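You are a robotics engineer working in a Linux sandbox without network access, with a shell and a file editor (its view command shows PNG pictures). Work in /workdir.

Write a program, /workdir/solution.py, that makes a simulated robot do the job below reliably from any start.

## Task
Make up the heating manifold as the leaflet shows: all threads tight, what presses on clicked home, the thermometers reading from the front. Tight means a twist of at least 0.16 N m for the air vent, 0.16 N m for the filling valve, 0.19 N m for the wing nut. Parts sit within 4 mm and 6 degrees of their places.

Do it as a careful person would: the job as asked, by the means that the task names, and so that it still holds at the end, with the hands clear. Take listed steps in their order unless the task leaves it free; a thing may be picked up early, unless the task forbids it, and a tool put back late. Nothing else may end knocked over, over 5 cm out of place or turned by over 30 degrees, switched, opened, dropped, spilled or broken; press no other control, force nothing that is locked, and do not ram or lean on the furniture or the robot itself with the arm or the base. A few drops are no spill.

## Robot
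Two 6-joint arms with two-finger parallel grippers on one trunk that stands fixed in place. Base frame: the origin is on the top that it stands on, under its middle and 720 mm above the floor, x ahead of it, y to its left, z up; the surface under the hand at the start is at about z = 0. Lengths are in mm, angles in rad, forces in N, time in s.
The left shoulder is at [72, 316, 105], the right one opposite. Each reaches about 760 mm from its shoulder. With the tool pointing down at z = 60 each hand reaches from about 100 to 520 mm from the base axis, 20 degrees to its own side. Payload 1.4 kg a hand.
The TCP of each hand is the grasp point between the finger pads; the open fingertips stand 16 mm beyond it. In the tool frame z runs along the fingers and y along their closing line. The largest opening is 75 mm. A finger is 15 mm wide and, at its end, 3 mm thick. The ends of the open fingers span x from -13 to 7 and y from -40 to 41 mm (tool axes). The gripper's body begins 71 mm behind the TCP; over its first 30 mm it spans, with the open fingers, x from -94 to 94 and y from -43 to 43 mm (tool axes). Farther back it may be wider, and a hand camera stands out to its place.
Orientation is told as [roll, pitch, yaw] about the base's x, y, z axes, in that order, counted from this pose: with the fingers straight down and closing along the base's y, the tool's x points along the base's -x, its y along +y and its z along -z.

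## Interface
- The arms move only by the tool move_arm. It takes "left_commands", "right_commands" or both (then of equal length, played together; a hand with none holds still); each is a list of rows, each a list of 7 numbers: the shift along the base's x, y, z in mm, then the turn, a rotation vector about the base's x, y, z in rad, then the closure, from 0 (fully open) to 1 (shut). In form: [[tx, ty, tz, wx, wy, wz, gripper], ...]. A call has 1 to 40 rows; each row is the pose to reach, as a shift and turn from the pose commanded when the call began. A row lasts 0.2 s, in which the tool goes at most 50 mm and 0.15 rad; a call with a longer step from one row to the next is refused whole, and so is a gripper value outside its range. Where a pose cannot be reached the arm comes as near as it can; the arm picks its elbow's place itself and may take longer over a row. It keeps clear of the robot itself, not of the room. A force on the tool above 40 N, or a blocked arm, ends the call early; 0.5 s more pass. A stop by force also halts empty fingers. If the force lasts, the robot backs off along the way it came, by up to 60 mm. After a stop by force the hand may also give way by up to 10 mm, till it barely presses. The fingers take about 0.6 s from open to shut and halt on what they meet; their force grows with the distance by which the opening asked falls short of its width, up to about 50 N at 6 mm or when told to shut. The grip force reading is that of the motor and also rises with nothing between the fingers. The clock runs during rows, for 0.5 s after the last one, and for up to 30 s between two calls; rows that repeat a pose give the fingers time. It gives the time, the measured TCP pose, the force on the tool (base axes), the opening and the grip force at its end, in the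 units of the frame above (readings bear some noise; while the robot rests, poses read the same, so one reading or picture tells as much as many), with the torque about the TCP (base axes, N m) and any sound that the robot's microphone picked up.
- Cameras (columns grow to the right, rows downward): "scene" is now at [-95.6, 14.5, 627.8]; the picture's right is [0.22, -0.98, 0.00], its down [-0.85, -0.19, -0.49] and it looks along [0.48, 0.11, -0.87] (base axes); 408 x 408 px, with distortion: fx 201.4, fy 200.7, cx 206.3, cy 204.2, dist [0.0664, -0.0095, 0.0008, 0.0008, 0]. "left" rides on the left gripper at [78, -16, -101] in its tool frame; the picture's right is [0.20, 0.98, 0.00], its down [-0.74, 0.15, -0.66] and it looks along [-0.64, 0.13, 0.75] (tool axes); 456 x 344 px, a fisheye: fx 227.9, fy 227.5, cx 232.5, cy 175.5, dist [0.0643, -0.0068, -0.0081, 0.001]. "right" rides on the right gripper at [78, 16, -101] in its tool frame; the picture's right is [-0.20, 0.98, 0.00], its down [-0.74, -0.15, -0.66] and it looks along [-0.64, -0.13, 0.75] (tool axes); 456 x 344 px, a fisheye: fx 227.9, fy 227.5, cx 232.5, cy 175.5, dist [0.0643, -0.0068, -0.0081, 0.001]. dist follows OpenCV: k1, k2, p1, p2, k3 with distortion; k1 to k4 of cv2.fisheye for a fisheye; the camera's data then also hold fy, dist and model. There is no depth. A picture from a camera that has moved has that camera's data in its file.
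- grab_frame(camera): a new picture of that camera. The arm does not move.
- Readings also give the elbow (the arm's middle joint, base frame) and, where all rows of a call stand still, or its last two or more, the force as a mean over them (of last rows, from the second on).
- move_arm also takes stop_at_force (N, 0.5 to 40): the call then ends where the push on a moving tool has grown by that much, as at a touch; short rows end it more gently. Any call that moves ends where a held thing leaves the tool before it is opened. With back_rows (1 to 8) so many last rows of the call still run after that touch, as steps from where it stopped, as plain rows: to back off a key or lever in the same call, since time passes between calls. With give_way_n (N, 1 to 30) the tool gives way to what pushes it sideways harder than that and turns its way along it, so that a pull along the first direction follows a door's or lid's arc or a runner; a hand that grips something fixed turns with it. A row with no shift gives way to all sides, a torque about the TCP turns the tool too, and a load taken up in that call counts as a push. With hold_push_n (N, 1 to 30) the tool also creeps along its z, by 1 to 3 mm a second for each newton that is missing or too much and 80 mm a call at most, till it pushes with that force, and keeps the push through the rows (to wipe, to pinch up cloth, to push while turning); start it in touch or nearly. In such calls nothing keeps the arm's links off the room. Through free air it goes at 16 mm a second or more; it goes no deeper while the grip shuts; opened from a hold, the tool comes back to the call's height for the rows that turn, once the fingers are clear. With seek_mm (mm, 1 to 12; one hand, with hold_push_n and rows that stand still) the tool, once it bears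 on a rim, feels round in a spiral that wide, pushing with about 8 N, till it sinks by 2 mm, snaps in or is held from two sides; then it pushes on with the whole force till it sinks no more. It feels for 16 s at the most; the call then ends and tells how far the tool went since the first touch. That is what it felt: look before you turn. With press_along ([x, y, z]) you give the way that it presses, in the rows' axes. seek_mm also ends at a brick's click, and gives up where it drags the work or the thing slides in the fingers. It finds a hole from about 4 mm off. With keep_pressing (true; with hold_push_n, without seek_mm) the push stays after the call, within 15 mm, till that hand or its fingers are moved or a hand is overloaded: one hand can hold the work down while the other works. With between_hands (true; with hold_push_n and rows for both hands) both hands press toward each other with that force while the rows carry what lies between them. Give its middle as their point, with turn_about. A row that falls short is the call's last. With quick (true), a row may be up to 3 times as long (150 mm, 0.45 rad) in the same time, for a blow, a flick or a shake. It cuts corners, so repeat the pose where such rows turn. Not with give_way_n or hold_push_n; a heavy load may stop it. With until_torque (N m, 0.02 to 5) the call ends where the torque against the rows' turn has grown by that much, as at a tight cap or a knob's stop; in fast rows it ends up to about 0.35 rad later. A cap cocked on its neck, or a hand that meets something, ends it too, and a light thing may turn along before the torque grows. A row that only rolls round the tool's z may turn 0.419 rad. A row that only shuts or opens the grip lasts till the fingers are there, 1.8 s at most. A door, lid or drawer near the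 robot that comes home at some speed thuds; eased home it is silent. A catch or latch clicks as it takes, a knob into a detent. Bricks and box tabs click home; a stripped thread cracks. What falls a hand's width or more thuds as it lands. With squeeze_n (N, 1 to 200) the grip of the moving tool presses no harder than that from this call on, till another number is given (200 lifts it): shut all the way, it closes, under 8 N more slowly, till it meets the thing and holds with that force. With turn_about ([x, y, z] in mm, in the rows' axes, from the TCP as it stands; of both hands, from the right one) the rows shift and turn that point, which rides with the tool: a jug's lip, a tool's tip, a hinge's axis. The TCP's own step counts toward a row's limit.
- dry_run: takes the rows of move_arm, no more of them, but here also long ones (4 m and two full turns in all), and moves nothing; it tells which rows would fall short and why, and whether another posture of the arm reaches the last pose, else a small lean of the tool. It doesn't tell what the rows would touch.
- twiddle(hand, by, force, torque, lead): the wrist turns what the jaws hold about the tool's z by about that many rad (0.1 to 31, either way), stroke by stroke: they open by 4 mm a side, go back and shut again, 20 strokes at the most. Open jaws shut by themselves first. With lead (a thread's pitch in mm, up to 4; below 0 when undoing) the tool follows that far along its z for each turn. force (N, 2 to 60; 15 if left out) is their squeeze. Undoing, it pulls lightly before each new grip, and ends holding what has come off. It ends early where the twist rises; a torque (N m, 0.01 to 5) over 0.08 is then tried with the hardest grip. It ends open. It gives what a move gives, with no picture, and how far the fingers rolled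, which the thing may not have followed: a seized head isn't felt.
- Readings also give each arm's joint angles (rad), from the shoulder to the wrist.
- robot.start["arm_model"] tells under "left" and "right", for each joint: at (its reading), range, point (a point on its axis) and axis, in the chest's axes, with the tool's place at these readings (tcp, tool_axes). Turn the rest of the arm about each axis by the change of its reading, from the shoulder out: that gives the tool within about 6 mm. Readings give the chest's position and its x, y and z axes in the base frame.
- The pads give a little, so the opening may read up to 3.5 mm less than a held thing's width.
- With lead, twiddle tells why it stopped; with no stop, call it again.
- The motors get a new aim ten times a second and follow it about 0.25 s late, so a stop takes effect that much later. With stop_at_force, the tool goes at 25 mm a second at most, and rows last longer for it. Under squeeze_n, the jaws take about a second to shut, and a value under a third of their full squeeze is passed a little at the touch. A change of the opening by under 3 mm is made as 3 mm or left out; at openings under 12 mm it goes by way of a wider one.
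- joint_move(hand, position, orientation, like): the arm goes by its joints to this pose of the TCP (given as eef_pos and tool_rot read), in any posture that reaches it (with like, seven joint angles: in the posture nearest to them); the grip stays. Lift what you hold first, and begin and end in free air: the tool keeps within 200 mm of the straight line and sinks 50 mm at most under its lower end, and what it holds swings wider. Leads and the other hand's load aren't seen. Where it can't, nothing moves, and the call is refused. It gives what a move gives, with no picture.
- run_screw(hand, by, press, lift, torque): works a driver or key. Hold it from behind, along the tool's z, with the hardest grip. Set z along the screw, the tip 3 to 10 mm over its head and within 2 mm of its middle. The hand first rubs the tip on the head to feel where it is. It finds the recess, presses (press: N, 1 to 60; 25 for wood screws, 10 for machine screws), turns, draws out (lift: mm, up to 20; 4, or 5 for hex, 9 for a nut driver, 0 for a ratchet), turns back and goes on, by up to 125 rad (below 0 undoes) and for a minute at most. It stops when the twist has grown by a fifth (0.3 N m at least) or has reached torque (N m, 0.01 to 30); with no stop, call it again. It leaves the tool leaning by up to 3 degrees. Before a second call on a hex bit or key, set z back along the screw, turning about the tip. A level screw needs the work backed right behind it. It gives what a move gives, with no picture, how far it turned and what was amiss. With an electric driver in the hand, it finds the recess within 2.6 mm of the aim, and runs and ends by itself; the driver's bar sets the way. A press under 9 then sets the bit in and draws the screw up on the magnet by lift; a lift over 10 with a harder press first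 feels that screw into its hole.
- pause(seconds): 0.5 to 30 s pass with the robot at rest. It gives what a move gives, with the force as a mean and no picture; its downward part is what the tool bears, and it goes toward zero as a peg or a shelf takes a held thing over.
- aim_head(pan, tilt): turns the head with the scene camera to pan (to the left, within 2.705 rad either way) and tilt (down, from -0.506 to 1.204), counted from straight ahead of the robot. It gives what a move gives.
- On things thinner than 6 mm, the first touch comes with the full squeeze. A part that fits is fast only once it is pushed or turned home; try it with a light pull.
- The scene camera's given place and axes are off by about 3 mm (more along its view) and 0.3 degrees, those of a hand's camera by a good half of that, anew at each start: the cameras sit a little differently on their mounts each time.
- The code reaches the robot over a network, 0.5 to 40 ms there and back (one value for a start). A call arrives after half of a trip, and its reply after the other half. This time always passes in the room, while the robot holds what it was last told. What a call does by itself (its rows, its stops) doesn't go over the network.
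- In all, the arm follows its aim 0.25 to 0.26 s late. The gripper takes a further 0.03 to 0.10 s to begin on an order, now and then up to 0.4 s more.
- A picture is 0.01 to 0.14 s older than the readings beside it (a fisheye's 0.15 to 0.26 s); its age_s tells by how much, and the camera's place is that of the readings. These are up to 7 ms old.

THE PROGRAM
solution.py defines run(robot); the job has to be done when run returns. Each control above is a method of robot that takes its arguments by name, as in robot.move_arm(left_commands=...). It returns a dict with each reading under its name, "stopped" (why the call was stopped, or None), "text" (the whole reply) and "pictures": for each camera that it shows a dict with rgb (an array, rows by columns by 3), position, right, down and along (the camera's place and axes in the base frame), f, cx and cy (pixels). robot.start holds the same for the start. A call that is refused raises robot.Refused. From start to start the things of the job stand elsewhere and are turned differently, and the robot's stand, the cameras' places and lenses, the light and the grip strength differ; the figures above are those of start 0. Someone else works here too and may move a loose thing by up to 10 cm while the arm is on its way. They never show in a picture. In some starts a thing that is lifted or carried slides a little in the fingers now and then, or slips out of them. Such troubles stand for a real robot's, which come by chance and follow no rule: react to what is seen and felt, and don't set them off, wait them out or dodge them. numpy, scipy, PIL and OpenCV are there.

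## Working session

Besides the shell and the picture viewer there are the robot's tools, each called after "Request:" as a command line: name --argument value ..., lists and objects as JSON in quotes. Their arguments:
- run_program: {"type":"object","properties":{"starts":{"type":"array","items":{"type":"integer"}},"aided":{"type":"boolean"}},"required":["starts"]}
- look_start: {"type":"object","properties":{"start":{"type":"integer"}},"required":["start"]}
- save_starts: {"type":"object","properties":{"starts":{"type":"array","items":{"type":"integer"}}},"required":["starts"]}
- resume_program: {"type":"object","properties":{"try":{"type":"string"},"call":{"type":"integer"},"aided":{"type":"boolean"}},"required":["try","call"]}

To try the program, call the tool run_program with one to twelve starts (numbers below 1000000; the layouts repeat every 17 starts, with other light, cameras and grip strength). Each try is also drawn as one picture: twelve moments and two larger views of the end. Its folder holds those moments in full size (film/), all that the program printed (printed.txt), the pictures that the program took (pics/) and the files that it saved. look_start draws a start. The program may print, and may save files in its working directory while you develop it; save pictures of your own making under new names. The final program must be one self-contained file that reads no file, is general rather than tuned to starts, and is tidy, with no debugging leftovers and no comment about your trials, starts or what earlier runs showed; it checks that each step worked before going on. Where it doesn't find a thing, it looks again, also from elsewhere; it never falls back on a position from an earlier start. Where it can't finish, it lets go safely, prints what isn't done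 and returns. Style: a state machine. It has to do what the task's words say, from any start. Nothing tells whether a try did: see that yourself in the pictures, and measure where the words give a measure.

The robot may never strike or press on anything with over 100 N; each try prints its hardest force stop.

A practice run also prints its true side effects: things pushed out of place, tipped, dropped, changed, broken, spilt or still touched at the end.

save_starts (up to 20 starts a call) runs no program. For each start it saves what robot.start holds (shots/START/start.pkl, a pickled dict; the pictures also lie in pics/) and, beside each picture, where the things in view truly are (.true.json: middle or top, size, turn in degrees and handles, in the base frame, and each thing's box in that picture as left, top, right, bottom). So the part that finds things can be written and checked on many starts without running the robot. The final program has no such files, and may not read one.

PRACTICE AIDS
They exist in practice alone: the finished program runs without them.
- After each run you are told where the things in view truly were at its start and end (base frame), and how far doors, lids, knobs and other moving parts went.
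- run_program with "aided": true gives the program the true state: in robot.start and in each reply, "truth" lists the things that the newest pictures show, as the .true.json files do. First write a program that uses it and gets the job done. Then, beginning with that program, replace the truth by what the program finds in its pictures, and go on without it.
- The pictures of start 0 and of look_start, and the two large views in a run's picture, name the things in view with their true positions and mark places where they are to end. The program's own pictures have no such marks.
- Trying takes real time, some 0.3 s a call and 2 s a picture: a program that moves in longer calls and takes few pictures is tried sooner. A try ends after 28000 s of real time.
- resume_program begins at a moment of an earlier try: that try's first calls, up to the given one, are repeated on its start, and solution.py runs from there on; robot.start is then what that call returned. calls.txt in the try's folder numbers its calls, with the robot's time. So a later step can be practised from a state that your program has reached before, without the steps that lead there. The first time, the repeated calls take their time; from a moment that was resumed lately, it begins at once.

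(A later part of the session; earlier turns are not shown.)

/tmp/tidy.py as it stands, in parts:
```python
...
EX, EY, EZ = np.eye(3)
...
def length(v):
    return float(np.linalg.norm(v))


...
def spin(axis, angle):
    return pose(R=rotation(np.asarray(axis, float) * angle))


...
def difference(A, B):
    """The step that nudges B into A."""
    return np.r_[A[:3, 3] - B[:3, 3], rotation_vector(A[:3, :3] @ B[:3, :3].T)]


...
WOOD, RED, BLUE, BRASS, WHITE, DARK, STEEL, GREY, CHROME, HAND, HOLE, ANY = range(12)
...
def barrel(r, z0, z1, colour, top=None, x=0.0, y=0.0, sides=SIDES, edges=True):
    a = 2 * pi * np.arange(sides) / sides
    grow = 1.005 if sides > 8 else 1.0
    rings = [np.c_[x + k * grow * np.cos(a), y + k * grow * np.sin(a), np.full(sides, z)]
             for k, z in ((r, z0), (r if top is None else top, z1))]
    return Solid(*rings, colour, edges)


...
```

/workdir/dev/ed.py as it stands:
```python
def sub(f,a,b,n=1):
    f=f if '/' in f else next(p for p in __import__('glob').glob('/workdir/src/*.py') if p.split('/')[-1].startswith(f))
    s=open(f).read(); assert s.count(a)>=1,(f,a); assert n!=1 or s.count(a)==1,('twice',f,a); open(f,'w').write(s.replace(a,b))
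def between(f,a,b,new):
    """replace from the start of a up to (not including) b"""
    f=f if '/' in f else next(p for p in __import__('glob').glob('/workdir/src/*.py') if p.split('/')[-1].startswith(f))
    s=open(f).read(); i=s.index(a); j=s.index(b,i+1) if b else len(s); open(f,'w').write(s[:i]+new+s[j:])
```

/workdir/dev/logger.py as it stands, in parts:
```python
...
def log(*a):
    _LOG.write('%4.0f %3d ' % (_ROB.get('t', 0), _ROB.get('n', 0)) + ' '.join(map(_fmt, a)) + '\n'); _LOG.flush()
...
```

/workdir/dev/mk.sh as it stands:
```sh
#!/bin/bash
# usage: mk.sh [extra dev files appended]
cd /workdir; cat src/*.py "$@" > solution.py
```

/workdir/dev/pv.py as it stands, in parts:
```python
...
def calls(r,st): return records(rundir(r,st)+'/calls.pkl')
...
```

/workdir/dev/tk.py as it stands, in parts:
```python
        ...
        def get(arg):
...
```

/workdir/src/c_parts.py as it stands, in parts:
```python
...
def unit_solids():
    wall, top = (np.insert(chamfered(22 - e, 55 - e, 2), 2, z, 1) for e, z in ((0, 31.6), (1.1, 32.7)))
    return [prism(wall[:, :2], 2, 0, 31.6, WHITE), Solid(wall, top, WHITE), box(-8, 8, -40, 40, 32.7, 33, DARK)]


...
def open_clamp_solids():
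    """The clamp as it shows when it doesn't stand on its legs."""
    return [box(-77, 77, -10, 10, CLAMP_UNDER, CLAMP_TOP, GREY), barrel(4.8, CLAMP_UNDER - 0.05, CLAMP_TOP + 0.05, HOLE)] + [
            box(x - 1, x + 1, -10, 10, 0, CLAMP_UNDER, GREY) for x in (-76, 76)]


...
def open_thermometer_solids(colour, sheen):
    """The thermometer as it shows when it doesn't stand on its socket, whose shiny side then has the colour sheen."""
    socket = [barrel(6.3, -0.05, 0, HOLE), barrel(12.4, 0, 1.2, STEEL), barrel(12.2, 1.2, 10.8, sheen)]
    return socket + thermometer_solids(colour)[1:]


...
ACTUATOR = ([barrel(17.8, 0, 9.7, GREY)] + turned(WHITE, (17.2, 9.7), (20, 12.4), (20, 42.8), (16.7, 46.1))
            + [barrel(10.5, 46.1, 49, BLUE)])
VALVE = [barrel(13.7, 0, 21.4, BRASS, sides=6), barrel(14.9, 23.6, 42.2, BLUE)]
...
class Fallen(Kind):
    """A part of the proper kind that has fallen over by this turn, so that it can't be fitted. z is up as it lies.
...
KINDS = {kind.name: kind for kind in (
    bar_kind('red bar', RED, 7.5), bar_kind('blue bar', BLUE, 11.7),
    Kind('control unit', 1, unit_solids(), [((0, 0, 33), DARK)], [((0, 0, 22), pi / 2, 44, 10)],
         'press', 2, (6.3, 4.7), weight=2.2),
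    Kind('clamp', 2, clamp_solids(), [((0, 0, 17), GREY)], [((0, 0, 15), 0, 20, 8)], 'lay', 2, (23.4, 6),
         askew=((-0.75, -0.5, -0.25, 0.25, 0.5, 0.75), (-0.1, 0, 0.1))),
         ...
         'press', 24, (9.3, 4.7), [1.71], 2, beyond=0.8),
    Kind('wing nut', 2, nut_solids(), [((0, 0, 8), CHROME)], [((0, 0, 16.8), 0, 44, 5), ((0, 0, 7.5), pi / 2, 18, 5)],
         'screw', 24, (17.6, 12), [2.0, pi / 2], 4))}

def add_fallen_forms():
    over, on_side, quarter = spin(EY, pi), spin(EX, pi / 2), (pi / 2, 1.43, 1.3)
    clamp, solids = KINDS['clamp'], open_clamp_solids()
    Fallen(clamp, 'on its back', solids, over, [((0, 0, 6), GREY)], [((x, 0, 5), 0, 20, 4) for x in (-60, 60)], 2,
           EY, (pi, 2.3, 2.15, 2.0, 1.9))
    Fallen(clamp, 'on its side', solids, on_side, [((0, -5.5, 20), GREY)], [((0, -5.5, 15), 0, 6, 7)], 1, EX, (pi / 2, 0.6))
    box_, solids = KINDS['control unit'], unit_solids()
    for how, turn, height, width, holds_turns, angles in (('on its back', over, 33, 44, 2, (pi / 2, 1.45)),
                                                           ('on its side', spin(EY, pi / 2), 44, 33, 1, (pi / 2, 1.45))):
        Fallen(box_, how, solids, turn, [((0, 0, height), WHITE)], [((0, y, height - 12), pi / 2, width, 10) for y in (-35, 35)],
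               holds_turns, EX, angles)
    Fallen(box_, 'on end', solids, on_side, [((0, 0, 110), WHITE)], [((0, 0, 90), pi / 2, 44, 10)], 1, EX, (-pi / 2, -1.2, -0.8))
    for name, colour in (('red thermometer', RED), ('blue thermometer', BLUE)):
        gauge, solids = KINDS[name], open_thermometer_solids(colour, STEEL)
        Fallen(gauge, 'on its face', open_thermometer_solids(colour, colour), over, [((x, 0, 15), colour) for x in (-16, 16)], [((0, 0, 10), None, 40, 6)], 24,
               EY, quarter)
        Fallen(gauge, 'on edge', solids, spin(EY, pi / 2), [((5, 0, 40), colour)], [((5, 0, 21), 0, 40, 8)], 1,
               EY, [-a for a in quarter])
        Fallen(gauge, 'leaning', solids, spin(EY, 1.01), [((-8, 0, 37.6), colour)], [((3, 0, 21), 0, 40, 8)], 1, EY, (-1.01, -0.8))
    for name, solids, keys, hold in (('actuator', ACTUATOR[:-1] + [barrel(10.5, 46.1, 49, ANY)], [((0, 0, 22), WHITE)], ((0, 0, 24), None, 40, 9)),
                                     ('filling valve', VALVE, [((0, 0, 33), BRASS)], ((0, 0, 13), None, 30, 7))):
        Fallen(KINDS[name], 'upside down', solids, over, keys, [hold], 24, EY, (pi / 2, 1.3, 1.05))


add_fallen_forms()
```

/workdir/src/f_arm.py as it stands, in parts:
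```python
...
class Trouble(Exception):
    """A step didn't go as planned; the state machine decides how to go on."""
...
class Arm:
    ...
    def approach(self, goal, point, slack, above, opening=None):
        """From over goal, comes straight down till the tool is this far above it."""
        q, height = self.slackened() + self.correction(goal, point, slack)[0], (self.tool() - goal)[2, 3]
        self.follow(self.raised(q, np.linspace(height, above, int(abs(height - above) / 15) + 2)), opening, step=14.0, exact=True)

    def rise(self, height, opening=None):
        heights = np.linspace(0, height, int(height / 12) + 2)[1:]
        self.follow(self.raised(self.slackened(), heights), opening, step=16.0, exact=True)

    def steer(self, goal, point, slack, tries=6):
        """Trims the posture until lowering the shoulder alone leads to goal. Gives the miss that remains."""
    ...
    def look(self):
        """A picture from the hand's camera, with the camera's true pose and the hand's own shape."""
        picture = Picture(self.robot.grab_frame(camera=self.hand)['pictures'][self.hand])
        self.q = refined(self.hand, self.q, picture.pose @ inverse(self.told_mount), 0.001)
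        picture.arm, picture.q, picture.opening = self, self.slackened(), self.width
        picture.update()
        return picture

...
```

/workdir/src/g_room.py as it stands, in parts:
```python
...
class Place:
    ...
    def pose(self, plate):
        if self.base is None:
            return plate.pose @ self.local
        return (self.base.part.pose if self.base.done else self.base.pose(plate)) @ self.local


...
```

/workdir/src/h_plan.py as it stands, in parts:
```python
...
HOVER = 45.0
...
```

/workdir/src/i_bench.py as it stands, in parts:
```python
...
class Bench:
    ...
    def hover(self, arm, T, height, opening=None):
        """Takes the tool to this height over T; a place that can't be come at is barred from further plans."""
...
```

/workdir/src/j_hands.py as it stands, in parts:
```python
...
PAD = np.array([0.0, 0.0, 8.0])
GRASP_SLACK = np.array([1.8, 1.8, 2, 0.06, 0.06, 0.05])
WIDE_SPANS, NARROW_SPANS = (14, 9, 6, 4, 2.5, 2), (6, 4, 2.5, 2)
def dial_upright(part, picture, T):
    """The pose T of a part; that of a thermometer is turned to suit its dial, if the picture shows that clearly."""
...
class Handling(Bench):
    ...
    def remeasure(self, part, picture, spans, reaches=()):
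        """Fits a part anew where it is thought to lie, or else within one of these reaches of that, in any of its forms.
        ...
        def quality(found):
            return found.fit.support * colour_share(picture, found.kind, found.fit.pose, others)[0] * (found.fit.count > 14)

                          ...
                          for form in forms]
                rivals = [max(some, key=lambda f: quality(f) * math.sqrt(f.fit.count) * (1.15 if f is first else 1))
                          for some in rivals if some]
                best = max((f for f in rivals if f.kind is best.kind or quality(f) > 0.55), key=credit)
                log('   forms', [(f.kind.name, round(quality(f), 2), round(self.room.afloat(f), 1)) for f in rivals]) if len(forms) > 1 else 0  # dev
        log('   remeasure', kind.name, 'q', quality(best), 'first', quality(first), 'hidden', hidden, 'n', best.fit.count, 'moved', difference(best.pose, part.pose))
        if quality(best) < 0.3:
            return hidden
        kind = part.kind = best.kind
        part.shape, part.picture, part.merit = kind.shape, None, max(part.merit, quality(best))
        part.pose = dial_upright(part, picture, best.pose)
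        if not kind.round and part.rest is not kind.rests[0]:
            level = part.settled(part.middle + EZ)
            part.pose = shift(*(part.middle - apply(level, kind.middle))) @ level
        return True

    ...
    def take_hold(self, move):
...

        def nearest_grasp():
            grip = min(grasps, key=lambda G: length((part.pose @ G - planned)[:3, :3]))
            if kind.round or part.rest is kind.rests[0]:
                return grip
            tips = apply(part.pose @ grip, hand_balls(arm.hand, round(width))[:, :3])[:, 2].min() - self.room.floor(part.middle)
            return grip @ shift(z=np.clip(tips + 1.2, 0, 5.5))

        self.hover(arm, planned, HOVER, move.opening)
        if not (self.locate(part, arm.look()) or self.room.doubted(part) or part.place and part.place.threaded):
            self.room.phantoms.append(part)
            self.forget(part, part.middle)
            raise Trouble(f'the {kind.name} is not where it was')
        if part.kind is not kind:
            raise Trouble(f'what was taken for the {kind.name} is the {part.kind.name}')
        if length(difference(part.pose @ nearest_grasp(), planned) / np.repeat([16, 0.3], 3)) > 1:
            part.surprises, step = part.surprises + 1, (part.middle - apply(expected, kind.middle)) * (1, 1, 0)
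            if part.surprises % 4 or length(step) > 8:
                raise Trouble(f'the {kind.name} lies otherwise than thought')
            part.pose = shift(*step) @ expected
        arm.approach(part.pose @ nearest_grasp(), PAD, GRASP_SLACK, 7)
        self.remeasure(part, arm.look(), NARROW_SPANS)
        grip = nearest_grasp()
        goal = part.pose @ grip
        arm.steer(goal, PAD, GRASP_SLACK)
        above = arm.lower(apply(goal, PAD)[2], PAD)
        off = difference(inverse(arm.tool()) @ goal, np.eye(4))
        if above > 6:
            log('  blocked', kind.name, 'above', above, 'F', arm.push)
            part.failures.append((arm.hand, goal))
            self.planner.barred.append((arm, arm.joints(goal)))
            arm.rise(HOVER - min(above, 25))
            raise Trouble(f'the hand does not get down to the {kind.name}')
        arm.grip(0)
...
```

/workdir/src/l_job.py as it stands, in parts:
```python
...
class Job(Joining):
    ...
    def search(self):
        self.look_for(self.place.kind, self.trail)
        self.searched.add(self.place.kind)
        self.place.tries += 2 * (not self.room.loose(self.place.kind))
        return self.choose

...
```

```bash
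cd /workdir/dev && awk '$2>=1040 && $2<=1480' ../runs/020_start61/log.txt | grep -E "PLAN|TROUBLE|regrip|turned|  grip |NO WAY|seated|DONE|LOST|stroke" | sed -E 's/ +/ /g; s/lag\/M.* w / w /' | cut -c1-150
```

```text
1686 1041 regrip tilt 0.13 [1.0 -3.7 -1.8|-0.016 0.025 0.011] w 42.4
1686 1042 stroke 0.1 of 0.1  w 42.4 
1688 1044 turned 15.7 above 4.48 tight False
1701 1051 regrip tilt 0.13 [1.3 -1.7 3.0|-0.007 0.003 -0.010] w 17.3
1708 1055 stroke 2.3 of 2.3  w 17.3 
1709 1057 turned 18 above 5.25 tight False
1727 1064 regrip tilt 0.13 [1.8 -2.0 0.7|-0.010 0.011 -0.007] w 42.4
1735 1071 stroke 1.2 of 1.2  w 42.4 
1736 1073 turned 19.2 above 4.43 tight False
1736 1073 NO WAY BACK wing nut
1740 1076 seated wing nut sup 0.947 n 110 off [-0.6 -0.3 6.5|-0.005 -0.006 -0.242]
1740 1076 PLAN left wing nut [405 -27.3 81.8] merit 0.99 right cost -1.03 final True tilt 0.131
1747 1080 TROUBLE the wing nut lies otherwise than thought
1752 1084 seated wing nut sup 0.871 n 77.5 off [-2.1 -3.5 8.4|-0.031 0.011 2.938]
1752 1084 PLAN left wing nut [403 -30.5 83.6] merit 0.99 left cost -0.874 final True tilt 0.283
1773 1095 grip wing nut above 0.031 off [-0.3 1.9 0.2|0.010 -0.029 -0.005] width 42.4 of 44 loose False F -0.16
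1778 1098 stroke 1 of 1  w 42.4 
1779 1100 turned 20.2 above 4.57 tight False
1779 1100 NO WAY BACK wing nut
1787 1103 seated wing nut sup 0.883 n 101 off [-0.0 -0.4 5.1|-0.012 0.046 1.940]
1787 1103 PLAN left wing nut [406 -27.1 80.3] merit 0.99 right cost -4.26 final True tilt 0.222
1998 1139 grip wing nut above 0.041 off [-27.0 -15.9 -0.8|-0.208 -0.109 -1.708] width 0 of 44 loose False F 0.31
2001 1141 TROUBLE the fingers did not close on the wing nut as they should
2005 1145 seated wing nut sup 0.488 n 37.1 off [-2.5 1.3 5.2|-0.035 0.022 0.869]
2005 1145 PLAN left wing nut [403 -25.4 80.4] merit 0.99 left cost -5.09 final True tilt 0.246
2031 1158 grip wing nut above 1.34 off [-1.6 0.5 1.7|-0.020 0.025 -0.010] width 42.4 of 44 loose False F 0.16
2042 1168 TROUBLE the left arm was stopped (stopped in row 3 (left hand): the held thing left the tool; the commanded pose is now the measured one)
2047 1172 seated wing nut sup 0.828 n 95.2 off [-1.8 2.1 8.5|-0.055 0.005 -0.956]
2047 1172 PLAN left wing nut [404 -24.5 83.7] merit 0.99 right cost -4.65 final True tilt 0.222
2063 1178 TROUBLE the wing nut lies otherwise than thought
2068 1182 seated wing nut sup 0.82 n 82.6 off [-0.6 -3.5 7.1|0.004 0.018 2.242]
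2068 1182 PLAN left wing nut [405 -30.4 82.3] merit 0.99 right cost -5.77 final True tilt 0.252
2072 1186 TROUBLE the wing nut lies otherwise than thought
2077 1190 seated wing nut sup 0.853 n 87.2 off [-0.4 -3.0 6.1|0.014 0.000 -0.899]
2077 1190 PLAN left wing nut [405 -30.2 81.3] merit 0.99 right cost -6.74 final True tilt 0.142
2296 1225 grip wing nut above -1.16 off [11.5 -73.6 -16.2|0.165 0.051 -1.932] width 0 of 44 loose False F -0.49
2299 1227 TROUBLE the fingers did not close on the wing nut as they should
2303 1231 seated wing nut sup 0.677 n 51.1 off [0.0 -2.8 5.5|0.024 0.002 -3.056]
2303 1231 PLAN left wing nut [406 -29.9 80.8] merit 0.99 right cost -2.11 final True tilt 0.14
2319 1239 grip wing nut above -0.142 off [1.0 -0.1 -0.3|0.010 -0.014 -0.011] width 17.6 of 18 loose False F -0.1
2332 1251 stroke 2 of 2  w 17.6 
2333 1253 turned 22.2 above 4.35 tight False
2349 1259 regrip tilt 0.13 [-0.6 -3.3 8.2|-0.006 0.002 -0.011] w 0
2349 1259 TROUBLE the fingers did not close on the wing nut as they should
2353 1263 seated wing nut sup 0.896 n 99.6 off [-1.3 -2.3 5.0|0.016 -0.021 1.224]
2353 1263 PLAN left wing nut [404 -29.6 80.3] merit 0.99 right cost -4.94 final True tilt 0.146
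2369 1272 grip wing nut above 0.141 off [-0.0 0.5 0.1|-0.010 0.006 0.006] width 17.6 of 18 loose False F -0.35
2386 1287 stroke 2.8 of 2.8  w 17.6 
2387 1289 turned 25 above 3.22 tight False
2399 1295 regrip tilt 0.13 [0.5 -1.6 -0.1|-0.018 0.006 -0.004] w 42.4
2405 1298 stroke 1.9 of 1.9  w 42.4 
2406 1300 turned 26.9 above 2.88 tight False
2406 1300 NO WAY BACK wing nut
2410 1303 seated wing nut sup 0.959 n 104 off [-0.5 -0.4 3.8|-0.034 0.016 2.862]
2410 1303 PLAN left wing nut [405 -27.3 79] merit 0.99 right cost -8.14 final True tilt 0.106
2419 1308 TROUBLE the wing nut lies otherwise than thought
2424 1312 seated wing nut sup 0.836 n 74.3 off [0.0 -2.7 3.5|0.009 0.003 -0.272]
2424 1312 PLAN left wing nut [406 -29.9 78.8] merit 0.99 right cost -8.14 final True tilt 0.138
2439 1322 grip wing nut above -1.27 off [1.6 -0.6 -1.5|-0.020 -0.028 0.013] width 42.4 of 44 loose False F 0.15
2457 1339 stroke 3.2 of 3.2  w 42.4 
2458 1341 turned 30.1 above 2.47 tight False
2458 1341 NO WAY BACK wing nut
2466 1344 seated wing nut sup 0.96 n 104 off [-0.3 -0.3 3.0|-0.042 0.009 2.814]
2466 1344 PLAN left wing nut [405 -27.3 78.2] merit 0.99 right cost -8.41 final True tilt 0.105
2475 1349 TROUBLE the wing nut lies otherwise than thought
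2480 1353 seated wing nut sup 0.868 n 78.1 off [-0.1 -3.1 3.5|0.007 -0.001 -0.318]
2480 1353 PLAN left wing nut [406 -30.3 78.8] merit 0.99 right cost -8.15 final True tilt 0.134
2484 1357 TROUBLE the wing nut lies otherwise than thought
2489 1361 seated wing nut sup 0.832 n 74.3 off [-0.1 -3.1 3.1|0.033 -0.003 2.812]
2489 1361 PLAN left wing nut [406 -30.3 78.3] merit 0.99 right cost -0.69 final True tilt 0.12
2504 1370 grip wing nut above 0.619 off [1.1 0.7 0.6|0.016 -0.047 0.003] width 17.6 of 18 loose False F 0.02
2516 1382 stroke 2 of 2  w 17.6 
2518 1384 turned 32.1 above 2.26 tight False
2534 1390 regrip tilt 0.13 [3.3 -3.0 12.3|-0.004 -0.014 -0.007] w 0
2534 1390 TROUBLE the fingers did not close on the wing nut as they should
2538 1394 seated wing nut sup 1 n 107 off [-2.1 -1.3 4.0|0.014 0.010 0.813]
2538 1394 PLAN left wing nut [404 -28.5 79.2] merit 0.99 right cost -3.98 final True tilt 0.143
2551 1402 grip wing nut above -0.805 off [0.5 -0.7 -0.9|0.005 -0.006 -0.008] width 17.6 of 18 loose False F -0.39
2565 1414 stroke 1.72 of 3.1  w 16.5 
2566 1416 turned 33.8 above 2.88 tight True
2570 1419 seated wing nut sup 0.825 n 84.7 off [-0.8 -1.2 1.8|0.011 -0.044 -0.430]
2570 1419 DONE left wing nut
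2570 1419 PLAN flow meter 1 [177 23.7 28.7] merit 0.988 right cost 0.42678195 final True tilt 0.266
2583 1428 grip flow meter above 1.25 off [1.3 -0.9 0.9|-0.004 -0.003 0.012] width 27 of 28 loose False F -0.05
2639 1467 seated flow meter sup 0.888 n 51.4 off [-0.5 -0.2 0.4|0.027 -0.018 -0.003]
2639 1467 DONE flow meter 1
2639 1467 PLAN flow meter 2 [345 137 26.8] merit 0.969 right cost 0.49070114 final True tilt 0.274
2652 1476 grip flow meter above -1.12 off [-0.4 -1.9 -1.0|-0.021 -0.014 0.005] width 26.7 of 28 loose False F 0.09
```

```bash
cd /workdir/dev && awk '($2>=1076 && $2<=1139)||($2>=1172&&$2<=1225)||($2>=1303&&$2<=1361)' ../runs/020_start61/log.txt | grep -E "remeasure wing" | sed -E 's/ +/ /g' | cut -c1-150; python3 - <<'E'
from pv import *
C={c[0]:c for c in calls(20,61)}
for n in list(range(1254,1260))+list(range(1385,1391)):
    if n in C:
        c=C[n];o=c[3];print(c[0],c[1],len(c[2].get('right_commands',[])),o.get('right_eef_pos'),o.get('right_tool_rot'),o.get('right_force'),o.get('right_width'),np.delete(o['right_joint angles'],2) if 'right_joint angles' in o else '')
E
grep -c "remeasure wing nut" ../runs/020*/log.txt | tr '\n' ' ' | sed 's#../runs/020_start##g; s#/log.txt##g'; grep -h "regrip" ../runs/0{19,20}*/log.txt | awk '{gsub(/[\[|]/," ");z=$8; if (z>4||z<-4) print}' | cut -c1-100
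```

```text
1747 1080 remeasure wing nut q 0.83 first 0.83 hidden False n 88.9 moved [-3.0 -1.9 0.5|0.037 -0.010 -3.121]
1763 1090 remeasure wing nut q 0.866 first 0.866 hidden False n 118 moved [1.3 5.9 -1.2|-0.001 -0.009 -0.003]
1768 1092 remeasure wing nut q 0.854 first 0.854 hidden False n 131 moved [0.7 1.1 -2.4|-0.011 0.013 -0.009]
1799 1109 remeasure wing nut q 0.694 first 0.694 hidden False n 102 moved [-0.0 -3.1 0.3|0.005 -0.014 0.040]
1803 1111 remeasure wing nut q 0.653 first 0.653 hidden False n 117 moved [-0.5 2.8 -1.5|-0.037 0.094 3.061]
2063 1178 remeasure wing nut q 0.714 first 0.714 hidden False n 101 moved [1.1 -5.8 -0.9|-0.047 -0.152 -3.095]
2072 1186 remeasure wing nut q 0.736 first 0.736 hidden False n 105 moved [0.2 0.5 -0.6|0.006 -0.033 -3.139]
2080 1194 remeasure wing nut q 0.704 first 0.704 hidden False n 95.8 moved [0.6 0.3 -0.3|0.001 0.008 -0.002]
2084 1196 remeasure wing nut q 0.765 first 0.765 hidden False n 121 moved [0.6 -1.5 -1.4|-0.019 -0.046 3.093]
2419 1308 remeasure wing nut q 0.722 first 0.722 hidden False n 91.2 moved [0.8 -1.3 0.1|0.058 -0.031 -3.139]
2428 1316 remeasure wing nut q 0.703 first 0.703 hidden False n 90.4 moved [0.9 0.8 -0.2|0.004 0.015 0.013]
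2432 1318 remeasure wing nut q 0.734 first 0.734 hidden False n 128 moved [-0.7 0.8 -1.0|-0.002 0.016 0.013]
2475 1349 remeasure wing nut q 0.745 first 0.745 hidden False n 93.9 moved [0.7 -0.8 0.4|0.043 -0.024 -3.134]
2484 1357 remeasure wing nut q 0.733 first 0.733 hidden False n 92.4 moved [0.9 1.2 -0.2|-0.039 0.011 -3.136]
1254 move_arm 4 [400.8, -29.6, 88.9] [-0.024, -0.129, -0.943] [-1.1, -0.9, 0.1] 68.0 [0.62  0.698 1.009 1.459 1.7   1.566]
1255 move_arm 17 [397.5, -29.7, 110.3] [0.016, -0.114, 0.608] [-0.9, -0.4, -0.8] 68.0 [0.665 0.766 0.808 1.45  1.56  0.058]
1256 joint_move 0 [397.3, -29.9, 110.4] [0.015, -0.113, 0.609] [-2.2, -1.5, -0.9] 68.0 [0.665 0.768 0.808 1.452 1.56  0.056]
1257 move_arm 7 [398.1, -30.8, 101.4] [0.012, -0.093, 0.605] [-0.5, -0.6, 1.1] 68.0 [0.663 0.789 0.81  1.452 1.564 0.058]
1258 move_arm 5 [397.7, -30.7, 100.7] [0.01, -0.091, 0.607] [0.4, -0.1, 0.2] 68.0 [0.665 0.789 0.812 1.45  1.566 0.058]
1259 move_arm 4 [396.4, -31.9, 106.9] [0.014, -0.1, 0.606] [1.6, 1.1, 0.9] 0.0 [0.663 0.771 0.817 1.454 1.562 0.058]
1385 move_arm 4 [402.4, -29.2, 87.1] [-0.01, -0.113, -1.361] [-1.4, -1.0, 0.0] 67.8 [0.614 0.649 1.098 1.447 1.67  1.979]
1386 move_arm 17 [394.5, -29.5, 108.1] [0.004, -0.1, 0.204] [-2.0, -0.7, -1.1] 67.8 [0.651 0.757 0.834 1.457 1.609 0.445]
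1387 joint_move 0 [396.0, -28.7, 109.9] [0.007, -0.106, 0.206] [-3.1, -1.6, -1.8] 67.8 [0.651 0.759 0.826 1.457 1.609 0.443]
1388 move_arm 6 [399.7, -27.0, 110.3] [0.014, -0.122, 0.203] [0.2, -0.2, -0.3] 67.8 [0.649 0.757 0.826 1.442 1.611 0.443]
1389 move_arm 7 [400.7, -27.1, 97.1] [0.0, -0.098, 0.204] [-0.6, -1.1, 0.1] 67.8 [0.649 0.789 0.826 1.44  1.613 0.443]
1390 move_arm 4 [401.6, -29.1, 107.7] [0.002, -0.119, 0.202] [-0.4, -0.4, -1.3] 0.0 [0.646 0.77  0.813 1.45  1.62  0.442]
52:19 53:17 54:13 56:13 57:21 60:35 61:39 62:20 63:17 64:20 65:13 66:21 1810 1199    regrip tilt 0.13  -0.3 -2.4 -4.1 0.015 0.021 -0.003] w 42.7
 992 622    regrip tilt 0.13  -3.5 0.5 -4.7 0.015 0.020 -0.010] w 42.6
1044 651    regrip tilt 0.13  -2.9 -1.0 -4.8 0.010 0.009 -0.016] w 42.6
3659 2047    regrip tilt 0.52  -1.6 0.3 -6.9 -0.020 0.026 0.004] w 32
3746 2102    regrip tilt 0.39  -1.6 2.0 -4.3 -0.021 0.015 0.020] w 32
3774 2120    regrip tilt 0.26  -0.8 1.9 -4.5 0.005 -0.008 0.001] w 31.7
2041 1369    regrip tilt 0.13  0.4 -0.9 -5.9 0.025 0.015 -0.008] w 42.5
2183 1474    regrip tilt 0.13  0.3 0.1 -6.5 0.026 0.018 -0.004] w 42.5
1608 989    regrip tilt 0.13  1.8 -2.8 -4.3 -0.022 0.015 -0.008] w 17.6
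2349 1259    regrip tilt 0.13  -0.6 -3.3 8.2 -0.006 0.002 -0.011] w 0
2534 1390    regrip tilt 0.13  3.3 -3.0 12.3 -0.004 -0.014 -0.007] w 0
1422 866    regrip tilt 0.52  -1.1 2.1 5.1 -0.001 0.006 0.003] w 41.5
```

```bash
cd /workdir && PYTHONPATH=dev python3 - <<'E'
from ed import *
sub('j_','''        kind = part.kind = best.kind
        part.shape, part.picture, part.merit = kind.shape, None, max(part.merit, quality(best))
        part.pose = dial_upright(part, picture, best.pose)
''','''        kind = part.kind = best.kind
        part.shape, part.picture, part.merit = kind.shape, None, max(part.merit, quality(best))
        flipped = len(kind.turns) > 1 and best.rest is kind.rests[0] and best.pose[:3, 0] @ part.pose[:3, 0] < 0
        part.pose = dial_upright(part, picture, best.pose @ spin(EZ, pi * flipped))
''')
sub('j_','''        arm.approach(part.pose @ nearest_grasp(), PAD, GRASP_SLACK, 7)
        self.remeasure(part, arm.look(), NARROW_SPANS)
        grip = nearest_grasp()
        goal = part.pose @ grip
        arm.steer(goal, PAD, GRASP_SLACK)
''','''        planned = part.pose @ nearest_grasp()
        arm.approach(planned, PAD, GRASP_SLACK, 7)
        self.remeasure(part, arm.look(), NARROW_SPANS)
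        if surprising(1.5):
            part.failures.append((arm.hand, planned))
            arm.rise(HOVER)
            raise Trouble(f'the {kind.name} lies otherwise than it seemed from above')
        grip = nearest_grasp()
        goal = part.pose @ grip
        arm.steer(goal, PAD, GRASP_SLACK)
''')
sub('j_','''        if length(difference(part.pose @ nearest_grasp(), planned) / np.repeat([16, 0.3], 3)) > 1:
''','''        if surprising(1):
''')
sub('j_','''        self.hover(arm, planned, HOVER, move.opening)
''','''        def surprising(limit):
            return length(difference(part.pose @ nearest_grasp(), planned) / np.repeat([16, 0.3], 3)) > limit

        self.hover(arm, planned, HOVER, move.opening)
''')
sub('c_','((0, 0, 7.5), pi / 2, 18, 5)','((0, 0, 8.5), pi / 2, 18, 5)')
E
cd dev; cat > t130.py <<'E'
import re,glob,numpy as np
# second remeasure (right before the grip): how far did it move?
for f in sorted(glob.glob('/workdir/runs/019_start*/log.txt')+glob.glob('/workdir/runs/02[01]_start*/log.txt')):
    last=None
    for l in open(f):
        if ' remeasure ' in l: last=l
        if '  grip ' in l or 'blocked' in l:
            m=re.search(r'moved \[(.*?)\]',last);v=np.array(m.group(1).replace('|',' ').split(),float)
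            rnd=any(k in l for k in('actuator','meter','vent','valve','thermo'))
            if rnd and abs(v[3:5]).max()<0.3: v[5]=0
            s=np.linalg.norm(v/np.repeat([16,.3],3))
            if s>1.0: print(f.split('/')[-2][1:],round(s,1),re.sub(' +',' ',last)[:110].strip(),'=>',re.search(r'width.*loose|blocked',l).group(0))
E
python3 t130.py | cut -c1-170
```

```text
19_start37 1.1 1179 759 remeasure wing nut q 0.615 first 0.615 hidden False n 122 moved [-1.7 1.7 0.2|0.299 -0.108 0.016] => width 9.6 of 44 loose
19_start37 1.1 1206 777 remeasure wing nut q 0.579 first 0.579 hidden False n 116 moved [-1.6 0.3 -0.1|0.312 0.036 0.034] => width 0 of 44 loose
19_start38 1.1 1188 743 remeasure wing nut q 0.671 first 0.671 hidden False n 131 moved [-2.5 0.5 0.7|-0.314 0.087 -0.063] => width 3 of 44 loose
19_start41 1.0 1287 826 remeasure wing nut q 0.593 first 0.593 hidden False n 127 moved [-0.5 -1.1 0.2|-0.131 -0.279 -0.005] => width 41.3 of 44 loose
19_start43 1.1 1344 867 remeasure wing nut q 0.594 first 0.594 hidden False n 127 moved [-2.5 -0.3 1.5|0.311 -0.011 -0.011] => width 41.2 of 44 loose
19_start44 1.1 1745 1229 remeasure wing nut q 0.621 first 0.621 hidden False n 109 moved [-1.4 -1.4 0.3|-0.145 -0.290 -0.011] => width 41.2 of 44 loose
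20_start52 1.2 771 467 remeasure wing nut q 0.937 first 0.937 hidden False n 129 moved [1.9 1.1 0.6|0.185 0.310 -0.021] => width 41.1 of 44 loose
20_start57 1.1 1259 790 remeasure wing nut q 0.703 first 0.703 hidden False n 111 moved [-1.2 -1.1 1.6|0.188 0.249 -0.017] => width 41.3 of 44 loose
20_start60 3.0 1445 984 remeasure wing nut q 0.503 first 0.503 hidden False n 63.4 moved [3.0 -4.9 0.2|0.810 -0.051 0.354] => width 34.8 of 44 loose
20_start60 1.6 1480 1009 remeasure wing nut q 0.414 first 0.414 hidden False n 57 moved [-4.3 1.7 -0.2|0.234 0.236 0.342] => width 37.9 of 44 loose
20_start60 1.3 1609 1083 remeasure wing nut q 0.582 first 0.582 hidden False n 76.5 moved [-0.3 -0.4 1.0|0.375 0.086 0.076] => width 37.9 of 44 loose
20_start60 1.7 1626 1094 remeasure wing nut q 0.269 first 0.269 hidden False n 45.8 moved [2.1 5.4 0.5|-0.475 -0.176 -0.080] => width 37.2 of 44 loose
20_start60 1.1 1811 1222 remeasure wing nut q 0.704 first 0.704 hidden False n 127 moved [-1.0 -0.5 1.0|-0.277 0.153 -0.061] => width 41 of 44 loose
20_start61 10.2 1803 1111 remeasure wing nut q 0.653 first 0.653 hidden False n 117 moved [-0.5 2.8 -1.5|-0.037 0.094 3.061] => width 0 of 44 loose
20_start61 10.3 2084 1196 remeasure wing nut q 0.765 first 0.765 hidden False n 121 moved [0.6 -1.5 -1.4|-0.019 -0.046 3.093] => width 0 of 44 loose
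20_start62 1.2 1519 997 remeasure wing nut q 0.862 first 0.862 hidden False n 113 moved [-0.5 0.3 -0.3|-0.320 -0.154 0.035] => width 41.1 of 44 loose
20_start64 1.2 1278 778 remeasure wing nut q 0.855 first 0.855 hidden False n 118 moved [-0.1 -0.9 -0.4|-0.117 -0.279 -0.186] => width 42.4 of 44 loose
20_start65 1.3 1370 866 remeasure wing nut q 0.884 first 0.884 hidden False n 116 moved [-1.4 -0.2 0.6|0.183 0.333 -0.007] => width 41.3 of 44 loose
20_start66 1.4 1184 719 remeasure wing nut q 0.993 first 0.993 hidden False n 130 moved [0.4 0.4 -1.7|-0.303 -0.303 -0.044] => blocked
20_start66 1.1 1207 732 remeasure wing nut q 0.542 first 0.542 hidden False n 101 moved [-0.2 0.8 1.7|-0.269 -0.119 -0.116] => width 41.9 of 44 loose
```

```bash
cd /workdir && PYTHONPATH=dev python3 - <<'E'
from ed import *
sub('j_','if surprising(1.5):','if surprising(2):')
between('c_','def add_fallen_forms():',None,'''def add_fallen_forms():
    """Lists the ways in which a dropped part may come to lie, other than those in which it is found at first."""
    over, on_side, on_edge = spin(EY, pi), spin(EX, pi / 2), spin(EY, pi / 2)
    clamp, solids = KINDS['clamp'], open_clamp_solids()
    Fallen(clamp, 'on its back', solids, over, [((0, 0, 6), GREY)], [((x, 0, 5), 0, 20, 4) for x in (-60, 60)],
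           2, EY, (pi, 2.3, 2.15, 2.0, 1.9))
    Fallen(clamp, 'on its side', solids, on_side, [((0, -5.5, 20), GREY)], [((0, -5.5, 15), 0, 6, 7)],
           1, EX, (pi / 2, 0.6))
    control, solids = KINDS['control unit'], unit_solids()
    for how, turn, height, width, turns in (('on its back', over, 33, 44, 2), ('on its side', on_edge, 44, 33, 1)):
        holds = [((0, y, height - 12), pi / 2, width, 10) for y in (-35, 35)]
        Fallen(control, how, solids, turn, [((0, 0, height), WHITE)], holds, turns, EX, (pi / 2, 1.45))
    Fallen(control, 'on end', solids, on_side, [((0, 0, 110), WHITE)], [((0, 0, 90), pi / 2, 44, 10)],
           1, EX, (-pi / 2, -1.2, -0.8))
    for name, colour in (('red thermometer', RED), ('blue thermometer', BLUE)):
        gauge, solids = KINDS[name], open_thermometer_solids(colour, STEEL)
        Fallen(gauge, 'on its face', open_thermometer_solids(colour, colour), over,
               [((x, 0, 15), colour) for x in (-16, 16)], [((0, 0, 10), None, 40, 6)], 24, EY, (pi / 2, 1.43, 1.3))
        Fallen(gauge, 'on edge', solids, on_edge, [((5, 0, 40), colour)], [((5, 0, 21), 0, 40, 8)],
               1, EY, (-pi / 2, -1.43, -1.3))
        Fallen(gauge, 'leaning', solids, spin(EY, 1.01), [((-8, 0, 37.6), colour)], [((3, 0, 21), 0, 40, 8)],
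               1, EY, (-1.01, -0.8))
    Fallen(KINDS['actuator'], 'upside down', ACTUATOR[:-1] + [barrel(10.5, 46.1, 49, ANY)], over,
           [((0, 0, 22), WHITE)], [((0, 0, 24), None, 40, 9)], 24, EY, (pi / 2, 1.3, 1.05))
    Fallen(KINDS['filling valve'], 'upside down', VALVE, over, [((0, 0, 33), BRASS)], [((0, 0, 13), None, 30, 7)],
           24, EY, (pi / 2, 1.3, 1.05))


add_fallen_forms()
''')
E
dev/mk.sh dev/logger.py; (timeout 560 python3 dev/fake.py 1 > v/fake1.out 2>&1 &) ; grep -h "TROUBLE" runs/020*/log.txt | sed -E 's/^ *[0-9]+ +[0-9]+ +TROUBLE //; s/[0-9]+/N/g; s/(left|right) (arm|hand)/X/g' | cut -c1-90 | sort | uniq -c | sort -rn | head -40; grep -n "snap home" runs/0{19,20}*/log.txt | cut -c1-120
```

```text
     52 the X has no clear way
     24 the wing nut lies otherwise than thought
     24 the X was stopped (it fell short)
     15 the X was stopped (stopped in row N (X): the held thing left the tool; the commanded pose 
     10 the fingers did not close on the wing nut as they should
     10 the blue thermometer does not snap home
      6 the flow meter does not snap home
      4 the red thermometer lies otherwise than thought
      4 the hand does not get down to the wing nut
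      4 the blue thermometer is not where it was
      3 the wing nut is not where it was
      2 the red bar lies otherwise than thought
      2 the blue thermometer lies otherwise than thought
      2 the actuator lies otherwise than thought
      2 the actuator is not where it was
      1 there is no room to set the red thermometer down
      1 there is no room to set the flow meter down
      1 the hand does not get down to the flow meter
      1 the flow meter lies otherwise than thought
      1 the control unit is not where it was
      1 the clamp lies otherwise than thought
      1 the clamp is not where it was
      1 the X was stopped (stopped in row N (X): the force on the tool passed its limit at N N (th
runs/020_start53/log.txt:765:2194 1462 TROUBLE the flow meter does not snap home
runs/020_start57/log.txt:605:1907 1229 TROUBLE the flow meter does not snap home
runs/020_start57/log.txt:667:2028 1287 TROUBLE the flow meter does not snap home
runs/020_start57/log.txt:723:2128 1341 TROUBLE the flow meter does not snap home
runs/020_start57/log.txt:755:2177 1368 TROUBLE the flow meter does not snap home
runs/020_start57/log.txt:1376:3744 2202 TROUBLE the blue thermometer does not snap home
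runs/020_start57/log.txt:1409:3784 2227 TROUBLE the blue thermometer does not snap home
runs/020_start57/log.txt:1466:4026 2398 TROUBLE the blue thermometer does not snap home
runs/020_start57/log.txt:1504:4094 2432 TROUBLE the blue thermometer does not snap home
runs/020_start57/log.txt:1562:4346 2602 TROUBLE the blue thermometer does not snap home
runs/020_start57/log.txt:1597:4404 2629 TROUBLE the blue thermometer does not snap home
runs/020_start57/log.txt:1659:4613 2791 TROUBLE the blue thermometer does not snap home
runs/020_start57/log.txt:1705:4692 2835 TROUBLE the blue thermometer does not snap home
runs/020_start62/log.txt:1772:3528 2318 TROUBLE the blue thermometer does not snap home
runs/020_start64/log.txt:679:2050 1276 TROUBLE the flow meter does not snap home
runs/020_start65/log.txt:1100:3137 1775 TROUBLE the blue thermometer does not snap home
```

```bash
cd /workdir/dev; for a in "53 765" "57 605" "57 667" "57 723" "57 755" "64 679"; do set -- $a; echo "== $a"; sed -n "$(($2-22)),$(($2))p" ../runs/020_start$1/log.txt | grep -E "SEEN|press|hold " | sed -E 's/ +/ /g' | awk '/press/{p=p" "$4":"$6":"$8;next} {if(p){print "  press"p;p=""} print}' | cut -c1-170 | tail -5; done; echo; grep -c "snap" ../runs/020_start57/log.txt; sed -n 755,800p ../runs/020_start57/log.txt | grep -E "SEEN|press|DONE" | sed -E 's/ +/ /g' | tail -12
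```

```text
== 53 765
2179 1452 hold flow meter sup 0.574 first 0.574 n 23.5 moved [0.7 -0.0 -0.5|0.001 0.000 -0.001] w 26.9
2179 1452 SEEN [2.4 -1.3 1.6|-0.038 -0.010 0.213] h 3.64 view -0.709
  press 8:7.15:57.6 11:12.1:55.9 14:14.4:54.2 17:16.9:52.5 20:19.8:50.1 23:22.5:48.7 26:26.6:43.7 29:29.4:41.1
2194 1462 hold flow meter sup 0.707 first 0.707 n 22.6 moved [0.4 0.0 -0.3|0.002 0.005 -0.001] w 26.9
2194 1462 SEEN [2.2 -1.2 0.2|-0.023 -0.018 0.188] h 2.06 view -0.725
== 57 605
1894 1219 hold flow meter sup 0.913 first 0.913 n 35.4 moved [-0.057 -0.067 -0.034 -0.002 -0.002 0] w 26.1
1894 1219 SEEN [-0.6 0.6 3.2|0.028 -0.000 0.237] h 2.62 view -1.17
  press 8:8.87:58.8 11:12.8:58.1 14:14.8:57 17:15.2:56.6 20:18:55.5 23:21.6:54.9 26:24.5:53.1 29:26.1:47.8
1907 1229 hold flow meter sup 0.879 first 0.879 n 34.7 moved [-0.054 0.057 -0.004 -0.001 -0.004 0] w 26.1
1907 1229 SEEN [-0.5 0.7 3.6|0.020 -0.004 0.238] h 2.99 view -1.16
== 57 667
2011 1276 hold flow meter sup 0.761 first 0.761 n 30.6 moved [1.0 -0.4 -0.6|0.005 0.002 -0.002] w 26.1
2011 1276 SEEN [-1.4 1.1 2.7|0.043 0.029 0.426] h 1.38 view -0.72
  press 8:9.45:59.5 11:13:58.7 14:14.6:58.1 17:15.6:57.5 20:20.4:55.8 23:22.2:54.9 26:25.8:53.9 29:28.7:53.1 32:28.9:47.9
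2028 1287 hold flow meter sup 0.939 first 0.939 n 35.9 moved [-1.2 0.2 0.5|0.001 -0.019 0.000] w 26.1
2028 1287 SEEN [3.0 -2.4 13.4|-0.002 -0.002 0.427] h 16.3 view -0.722
== 57 723
2109 1330 hold flow meter sup 0.95 first 0.95 n 37.3 moved [0.5 0.1 -0.5|-0.004 -0.003 0.001] w 26.1
2109 1330 SEEN [0.4 0.2 2.1|-0.001 0.015 0.055] h 1.97 view -1.37
  press 8:4.81:58.6 11:8:57.3 14:11.3:56.4 17:15.9:55.8 20:19.7:55.2 23:21.9:53 26:24.6:50.4 29:26.3:46.9 32:30.1:46.4
2128 1341 hold flow meter sup 0.91 first 0.91 n 35.5 moved [0.2 0.031 -0.114 -0.001 -0.001 0] w 26.1
2128 1341 SEEN [0.3 0.4 2.0|-0.002 0.015 0.055] h 1.79 view -1.37
== 57 755
2156 1356 hold flow meter sup 0.984 first 0.984 n 37.1 moved [0.5 0.0 -0.4|-0.001 -0.000 0.000] w 26.1
2156 1356 SEEN [0.0 -0.5 2.5|0.009 0.020 0.098] h 2.89 view -1.34
  press 8:5:59 11:12.3:57.6 14:12.9:57 17:16.1:56.1 20:20:54.3 23:21.7:53.4 26:25.8:52.5 29:27.6:47.4 32:30.4:46.5 35:31.6:45.8
2177 1368 hold flow meter sup 0.917 first 0.917 n 35.2 moved [0.1 0.0 -0.3|-0.000 -0.010 0.000] w 26.1
2177 1368 SEEN [0.1 -0.3 2.7|-0.004 0.021 0.099] h 2.94 view -1.34
== 64 679
2034 1266 hold flow meter sup 0.894 first 0.894 n 33.6 moved [-0.023 -0.081 -0.077 0.001 -0.003 -0.001] w 26.8
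2034 1266 SEEN [2.5 -2.7 1.3|-0.013 0.007 0.198] h 4.09 view -0.731
  press 8:4.61:57.7 11:10.8:56.1 14:11.8:55.2 17:15.8:54 20:19.6:53 23:23.1:50.2 26:24.6:44.6 29:27.6:43.8
2050 1276 hold flow meter sup 0.91 first 0.91 n 20.6 moved [-0.5 -0.0 0.1|0.000 -0.012 -0.000] w 26.8
2050 1276 SEEN [2.8 -3.1 0.0|-0.013 -0.004 0.178] h 3.15 view -0.748

29
2223 1394 SEEN [3.7 -3.8 31.6|-0.039 -0.059 0.018] h 34.9 view -1.4
2227 1396 SEEN [1.4 -1.6 13.9|-0.008 -0.002 0.088] h 15.3 view -1.34
2241 1402 SEEN [0.2 -0.2 2.0|0.014 0.041 0.165] h 2.16 view -1.28
2247 1403 press 8 F 7.51 z 58 
2248 1404 press 11 F 9.32 z 56.9 
2250 1405 press 14 F 13 z 56.4 
2251 1406 press 17 F 17.2 z 55.3 
2252 1407 press 20 F 19.3 z 54 
2254 1408 press 23 F 21.8 z 52.5 
2255 1409 press 26 F 25.2 z 51.6 
2256 1410 press 29 F 26.2 z 46.4 
2258 1411 press 32 F 29.3 z 45.7 
```

```bash
cd /workdir/dev; cat > t131.py <<'E'
import re,glob,sys
for f in sorted(sum((glob.glob('/workdir/runs/%03d_start*/log.txt'%int(r)) for r in sys.argv[1:]),[])):
    out=[];last=None
    for l in open(f):
        m=re.search(r' press (\S+) F (\S+) z (\S+) ?(.*)',l)
        if m: last=m.groups()
        if 'STATE fasten' in l: last=None
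        m=re.search(r'DONE (control|flow|act|red th|blue th)',l)
        if m: out.append(m.group(1)[0]+('%s/%.0f'%(last[0],float(last[1])) if last else '-'))
        if 'snap home' in l: out.append('X%s/%.0f'%(last[0],float(last[1])))
    print(f.split('/')[-2][1:].replace('start',''),' '.join(out)[:200])
E
python3 t131.py 19 20; cat ../v/fake1.out | tail -3
```

```text
19_34 c17/16 f23/22 f17/17 f20/20 f17/17 a20/19 a20/19 a20/19 a17/17 r20/18 b23/21
19_35 c20/20 f17/17 f- f17/16 f23/22 a17/15 a17/17 a20/20 a20/20 r23/20 b23/21
19_36 c20/19 f14/12 f17/18 f17/16 f23/22 a17/15 a20/21 a20/20 a20/18 r20/17
19_37 c17/15 f20/19 f17/19 f23/22 f20/18 a17/17 a17/17 a20/19 a20/19 r23/20 b23/20
19_38 c17/16 f14/15 f20/19 f32/30 f23/22 a20/20 a26/26 a23/23 a20/19 r17/14 b23/20
19_39 c20/20 f17/16 f20/18 f17/18 f17/18 a20/20 a20/20 a17/19 a14/15 b23/20
19_41 c23/21 f20/20 f- f20/20 f14/15 a20/20 a20/19 a20/20 a23/22 r23/20 b23/20
19_42 c20/17 f23/23 f20/21 f17/16 f20/20 a17/17 a17/19 a23/22 a20/20 r26/23 b23/20
19_43 c23/20 f17/17 f- f20/19 f20/20 a17/17 a20/19 a20/21 a23/23 r23/21 b23/21
19_44 c23/20
19_46 c20/17 f17/19 f20/21 f17/15 f20/19 a23/22 a23/22 a23/22 a23/23 r23/21 b23/20
19_48 c23/21 f23/22 f23/21 f14/15 f23/22 a20/18 a20/20 a20/20 a23/23 r23/20 b20/18
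20_52 c23/22 f20/20 f20/20 f23/22 f20/20 a20/20 a20/21 a20/20 r20/17 b20/17
20_53 c20/18 f20/19 f17/18 f17/18 X29/29 f20/19 a20/19 a20/21 a23/22 a20/20 r20/17 b20/17
20_54 c23/21 f20/21 f20/18 f17/18 f20/19 a23/23 a23/23 a- a20/20 r23/20 b20/18
20_56 c17/14 f23/23 f23/22 f20/19 f20/20 a20/20 a20/20 a20/20 r23/20 b26/23
20_57 c23/21 X29/26 X32/29 X32/30 X35/32 f35/32 f17/18 f- f17/18 a20/17 a20/19 a20/19 r23/20 X35/34 X35/33 X38/35 X38/36 X38/36 X38/36 X38/35 X38/35
20_60 c20/17 f20/19 f20/20 f23/22 f23/22 a20/19 a20/20 a20/20 a20/19 r20/18 b23/21
20_61 c20/18 f23/22 f20/20 f20/19 f20/18 a23/22 a23/23 a20/19 a23/22 r20/17 b23/20
20_62 c23/20 f17/16 f23/22 f20/19 f23/22 a20/19 a20/18 a23/22 r20/17 X29/29 b23/20
20_63 c23/21 f20/18 f20/20 f17/15 f23/21 a20/20 a17/16 a20/21 a17/18 r20/18 b23/21
20_64 c23/20 f20/19 f20/20 X29/28 f20/19 f17/18 a23/23 a17/18 a20/20 a23/22 r23/21 b26/24
20_65 c23/20 f23/22 f20/18 f23/22 f23/22 a20/19 a20/20 a23/23 r26/23 X29/28 b26/22
20_66 c23/22 f20/20 f20/19 f17/17 f20/20 a20/21 a23/22 a17/18 a20/21 r20/18 b23/20
```

```bash
cd /workdir; sleep 150; cat v/fake1.out | tail -3; grep -E "DONE|EXCEPTION|Error|aside|END" v/f1/log.txt | cut -c1-120 | tail -30; pgrep -f fake.py
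```

```text
   FAKE: right hand -3.0 into blue bar at t=742
   FAKE: right hand -3.0 into blue bar at t=742
trouble: the blue bar is not where it was
 656 478 DONE control unit
 697 508    aside [-0.153 -0.17]
 701 511 DONE red bar
5671
5679
```

```bash
cd /workdir; grep -vE "dry_run|manifold sup|SEEN|steered| hold " v/f1/log.txt | tail -32 | sed -E 's/ +/ /g' | cut -c1-190; cat v/fake1.out | cut -c1-150 | uniq | tail
```

```text
 701 511 STATE choose
 701 511 checkpoint 511
 701 512 PLAN blue bar [167 -303 26.1] merit 0.804 right cost 19.00848 final False tilt 0.345
 701 512 STATE pick
 707 516 remeasure blue bar q 0.994 first 0.994 hidden False n 357 moved [-0.6 -0.0 -0.2|-0.003 -0.000 -0.006]
 710 518 remeasure blue bar q 0.982 first 0.982 hidden False n 318 moved [0.145 0.018 -0.062 -0 -0.003 -0]
 720 522 grip blue bar above -0.008 off [0.4 0.2 0.0|0.039 -0.016 0.012] width 37.6 of 44 loose True F -0.02
 722 524 STATE set_down
 739 534 set down blue bar miss [1.1 3.1 0.0|0.013 -0.003 -0.001] above -0.468 F -0.363 lean 0
 742 537 remeasure actuator q 0.905 first 0.905 hidden False n 111 moved [-0.1 0.2 0.2|0.000 0.001 -0.000]
 742 537 remeasure blue bar q 0.044 first 0.044 hidden False n 25.1 moved [4.0 10.0 0.2|0.001 -0.012 0.037]
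 742 537 STATE clear
 742 537 STATE choose
 742 537 PLAN blue bar [179 -3.56 25.9] merit 0.994 right cost 0.5631204 final True tilt 0.393
 742 537 STATE pick
 745 541 remeasure actuator q 0.786 first 0.786 hidden False n 87 moved [-0.085 -0.032 -0.057 0 0 0]
 745 541 remeasure blue bar q 0.055 first 0.055 hidden False n 39 moved [3.2 -2.3 0.0|-0.002 0.002 -3.120]
 745 541 TROUBLE the blue bar is not where it was
 745 541 STATE recover
 745 541 STATE clear
 745 541 STATE choose
 745 541 NO PLAN blue bar []
 745 541 STATE search
 903 654 STATE choose
 903 654 NO PLAN blue bar []
 903 654 STATE search
1078 773 STATE choose
1078 773 NO PLAN blue bar []
1078 773 STATE search
1244 891 STATE choose
1244 891 NO PLAN blue bar []
1244 891 STATE search
   FAKE: let go blue bar at [-212.9   49.4   -1. ] tilt 0.52 yaw -0.35
   FAKE: right hand -27.0 into blue bar at t=739
   FAKE: right hand -27.0 into blue bar at t=740
   FAKE: right hand -27.0 into blue bar at t=741
   FAKE: right hand -18.0 into blue bar at t=741
   FAKE: right hand -12.0 into blue bar at t=741
   FAKE: right hand -4.0 into blue bar at t=741
   FAKE: right hand -3.0 into blue bar at t=741
   FAKE: right hand -3.0 into blue bar at t=742
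trouble: the blue bar is not where it was
```

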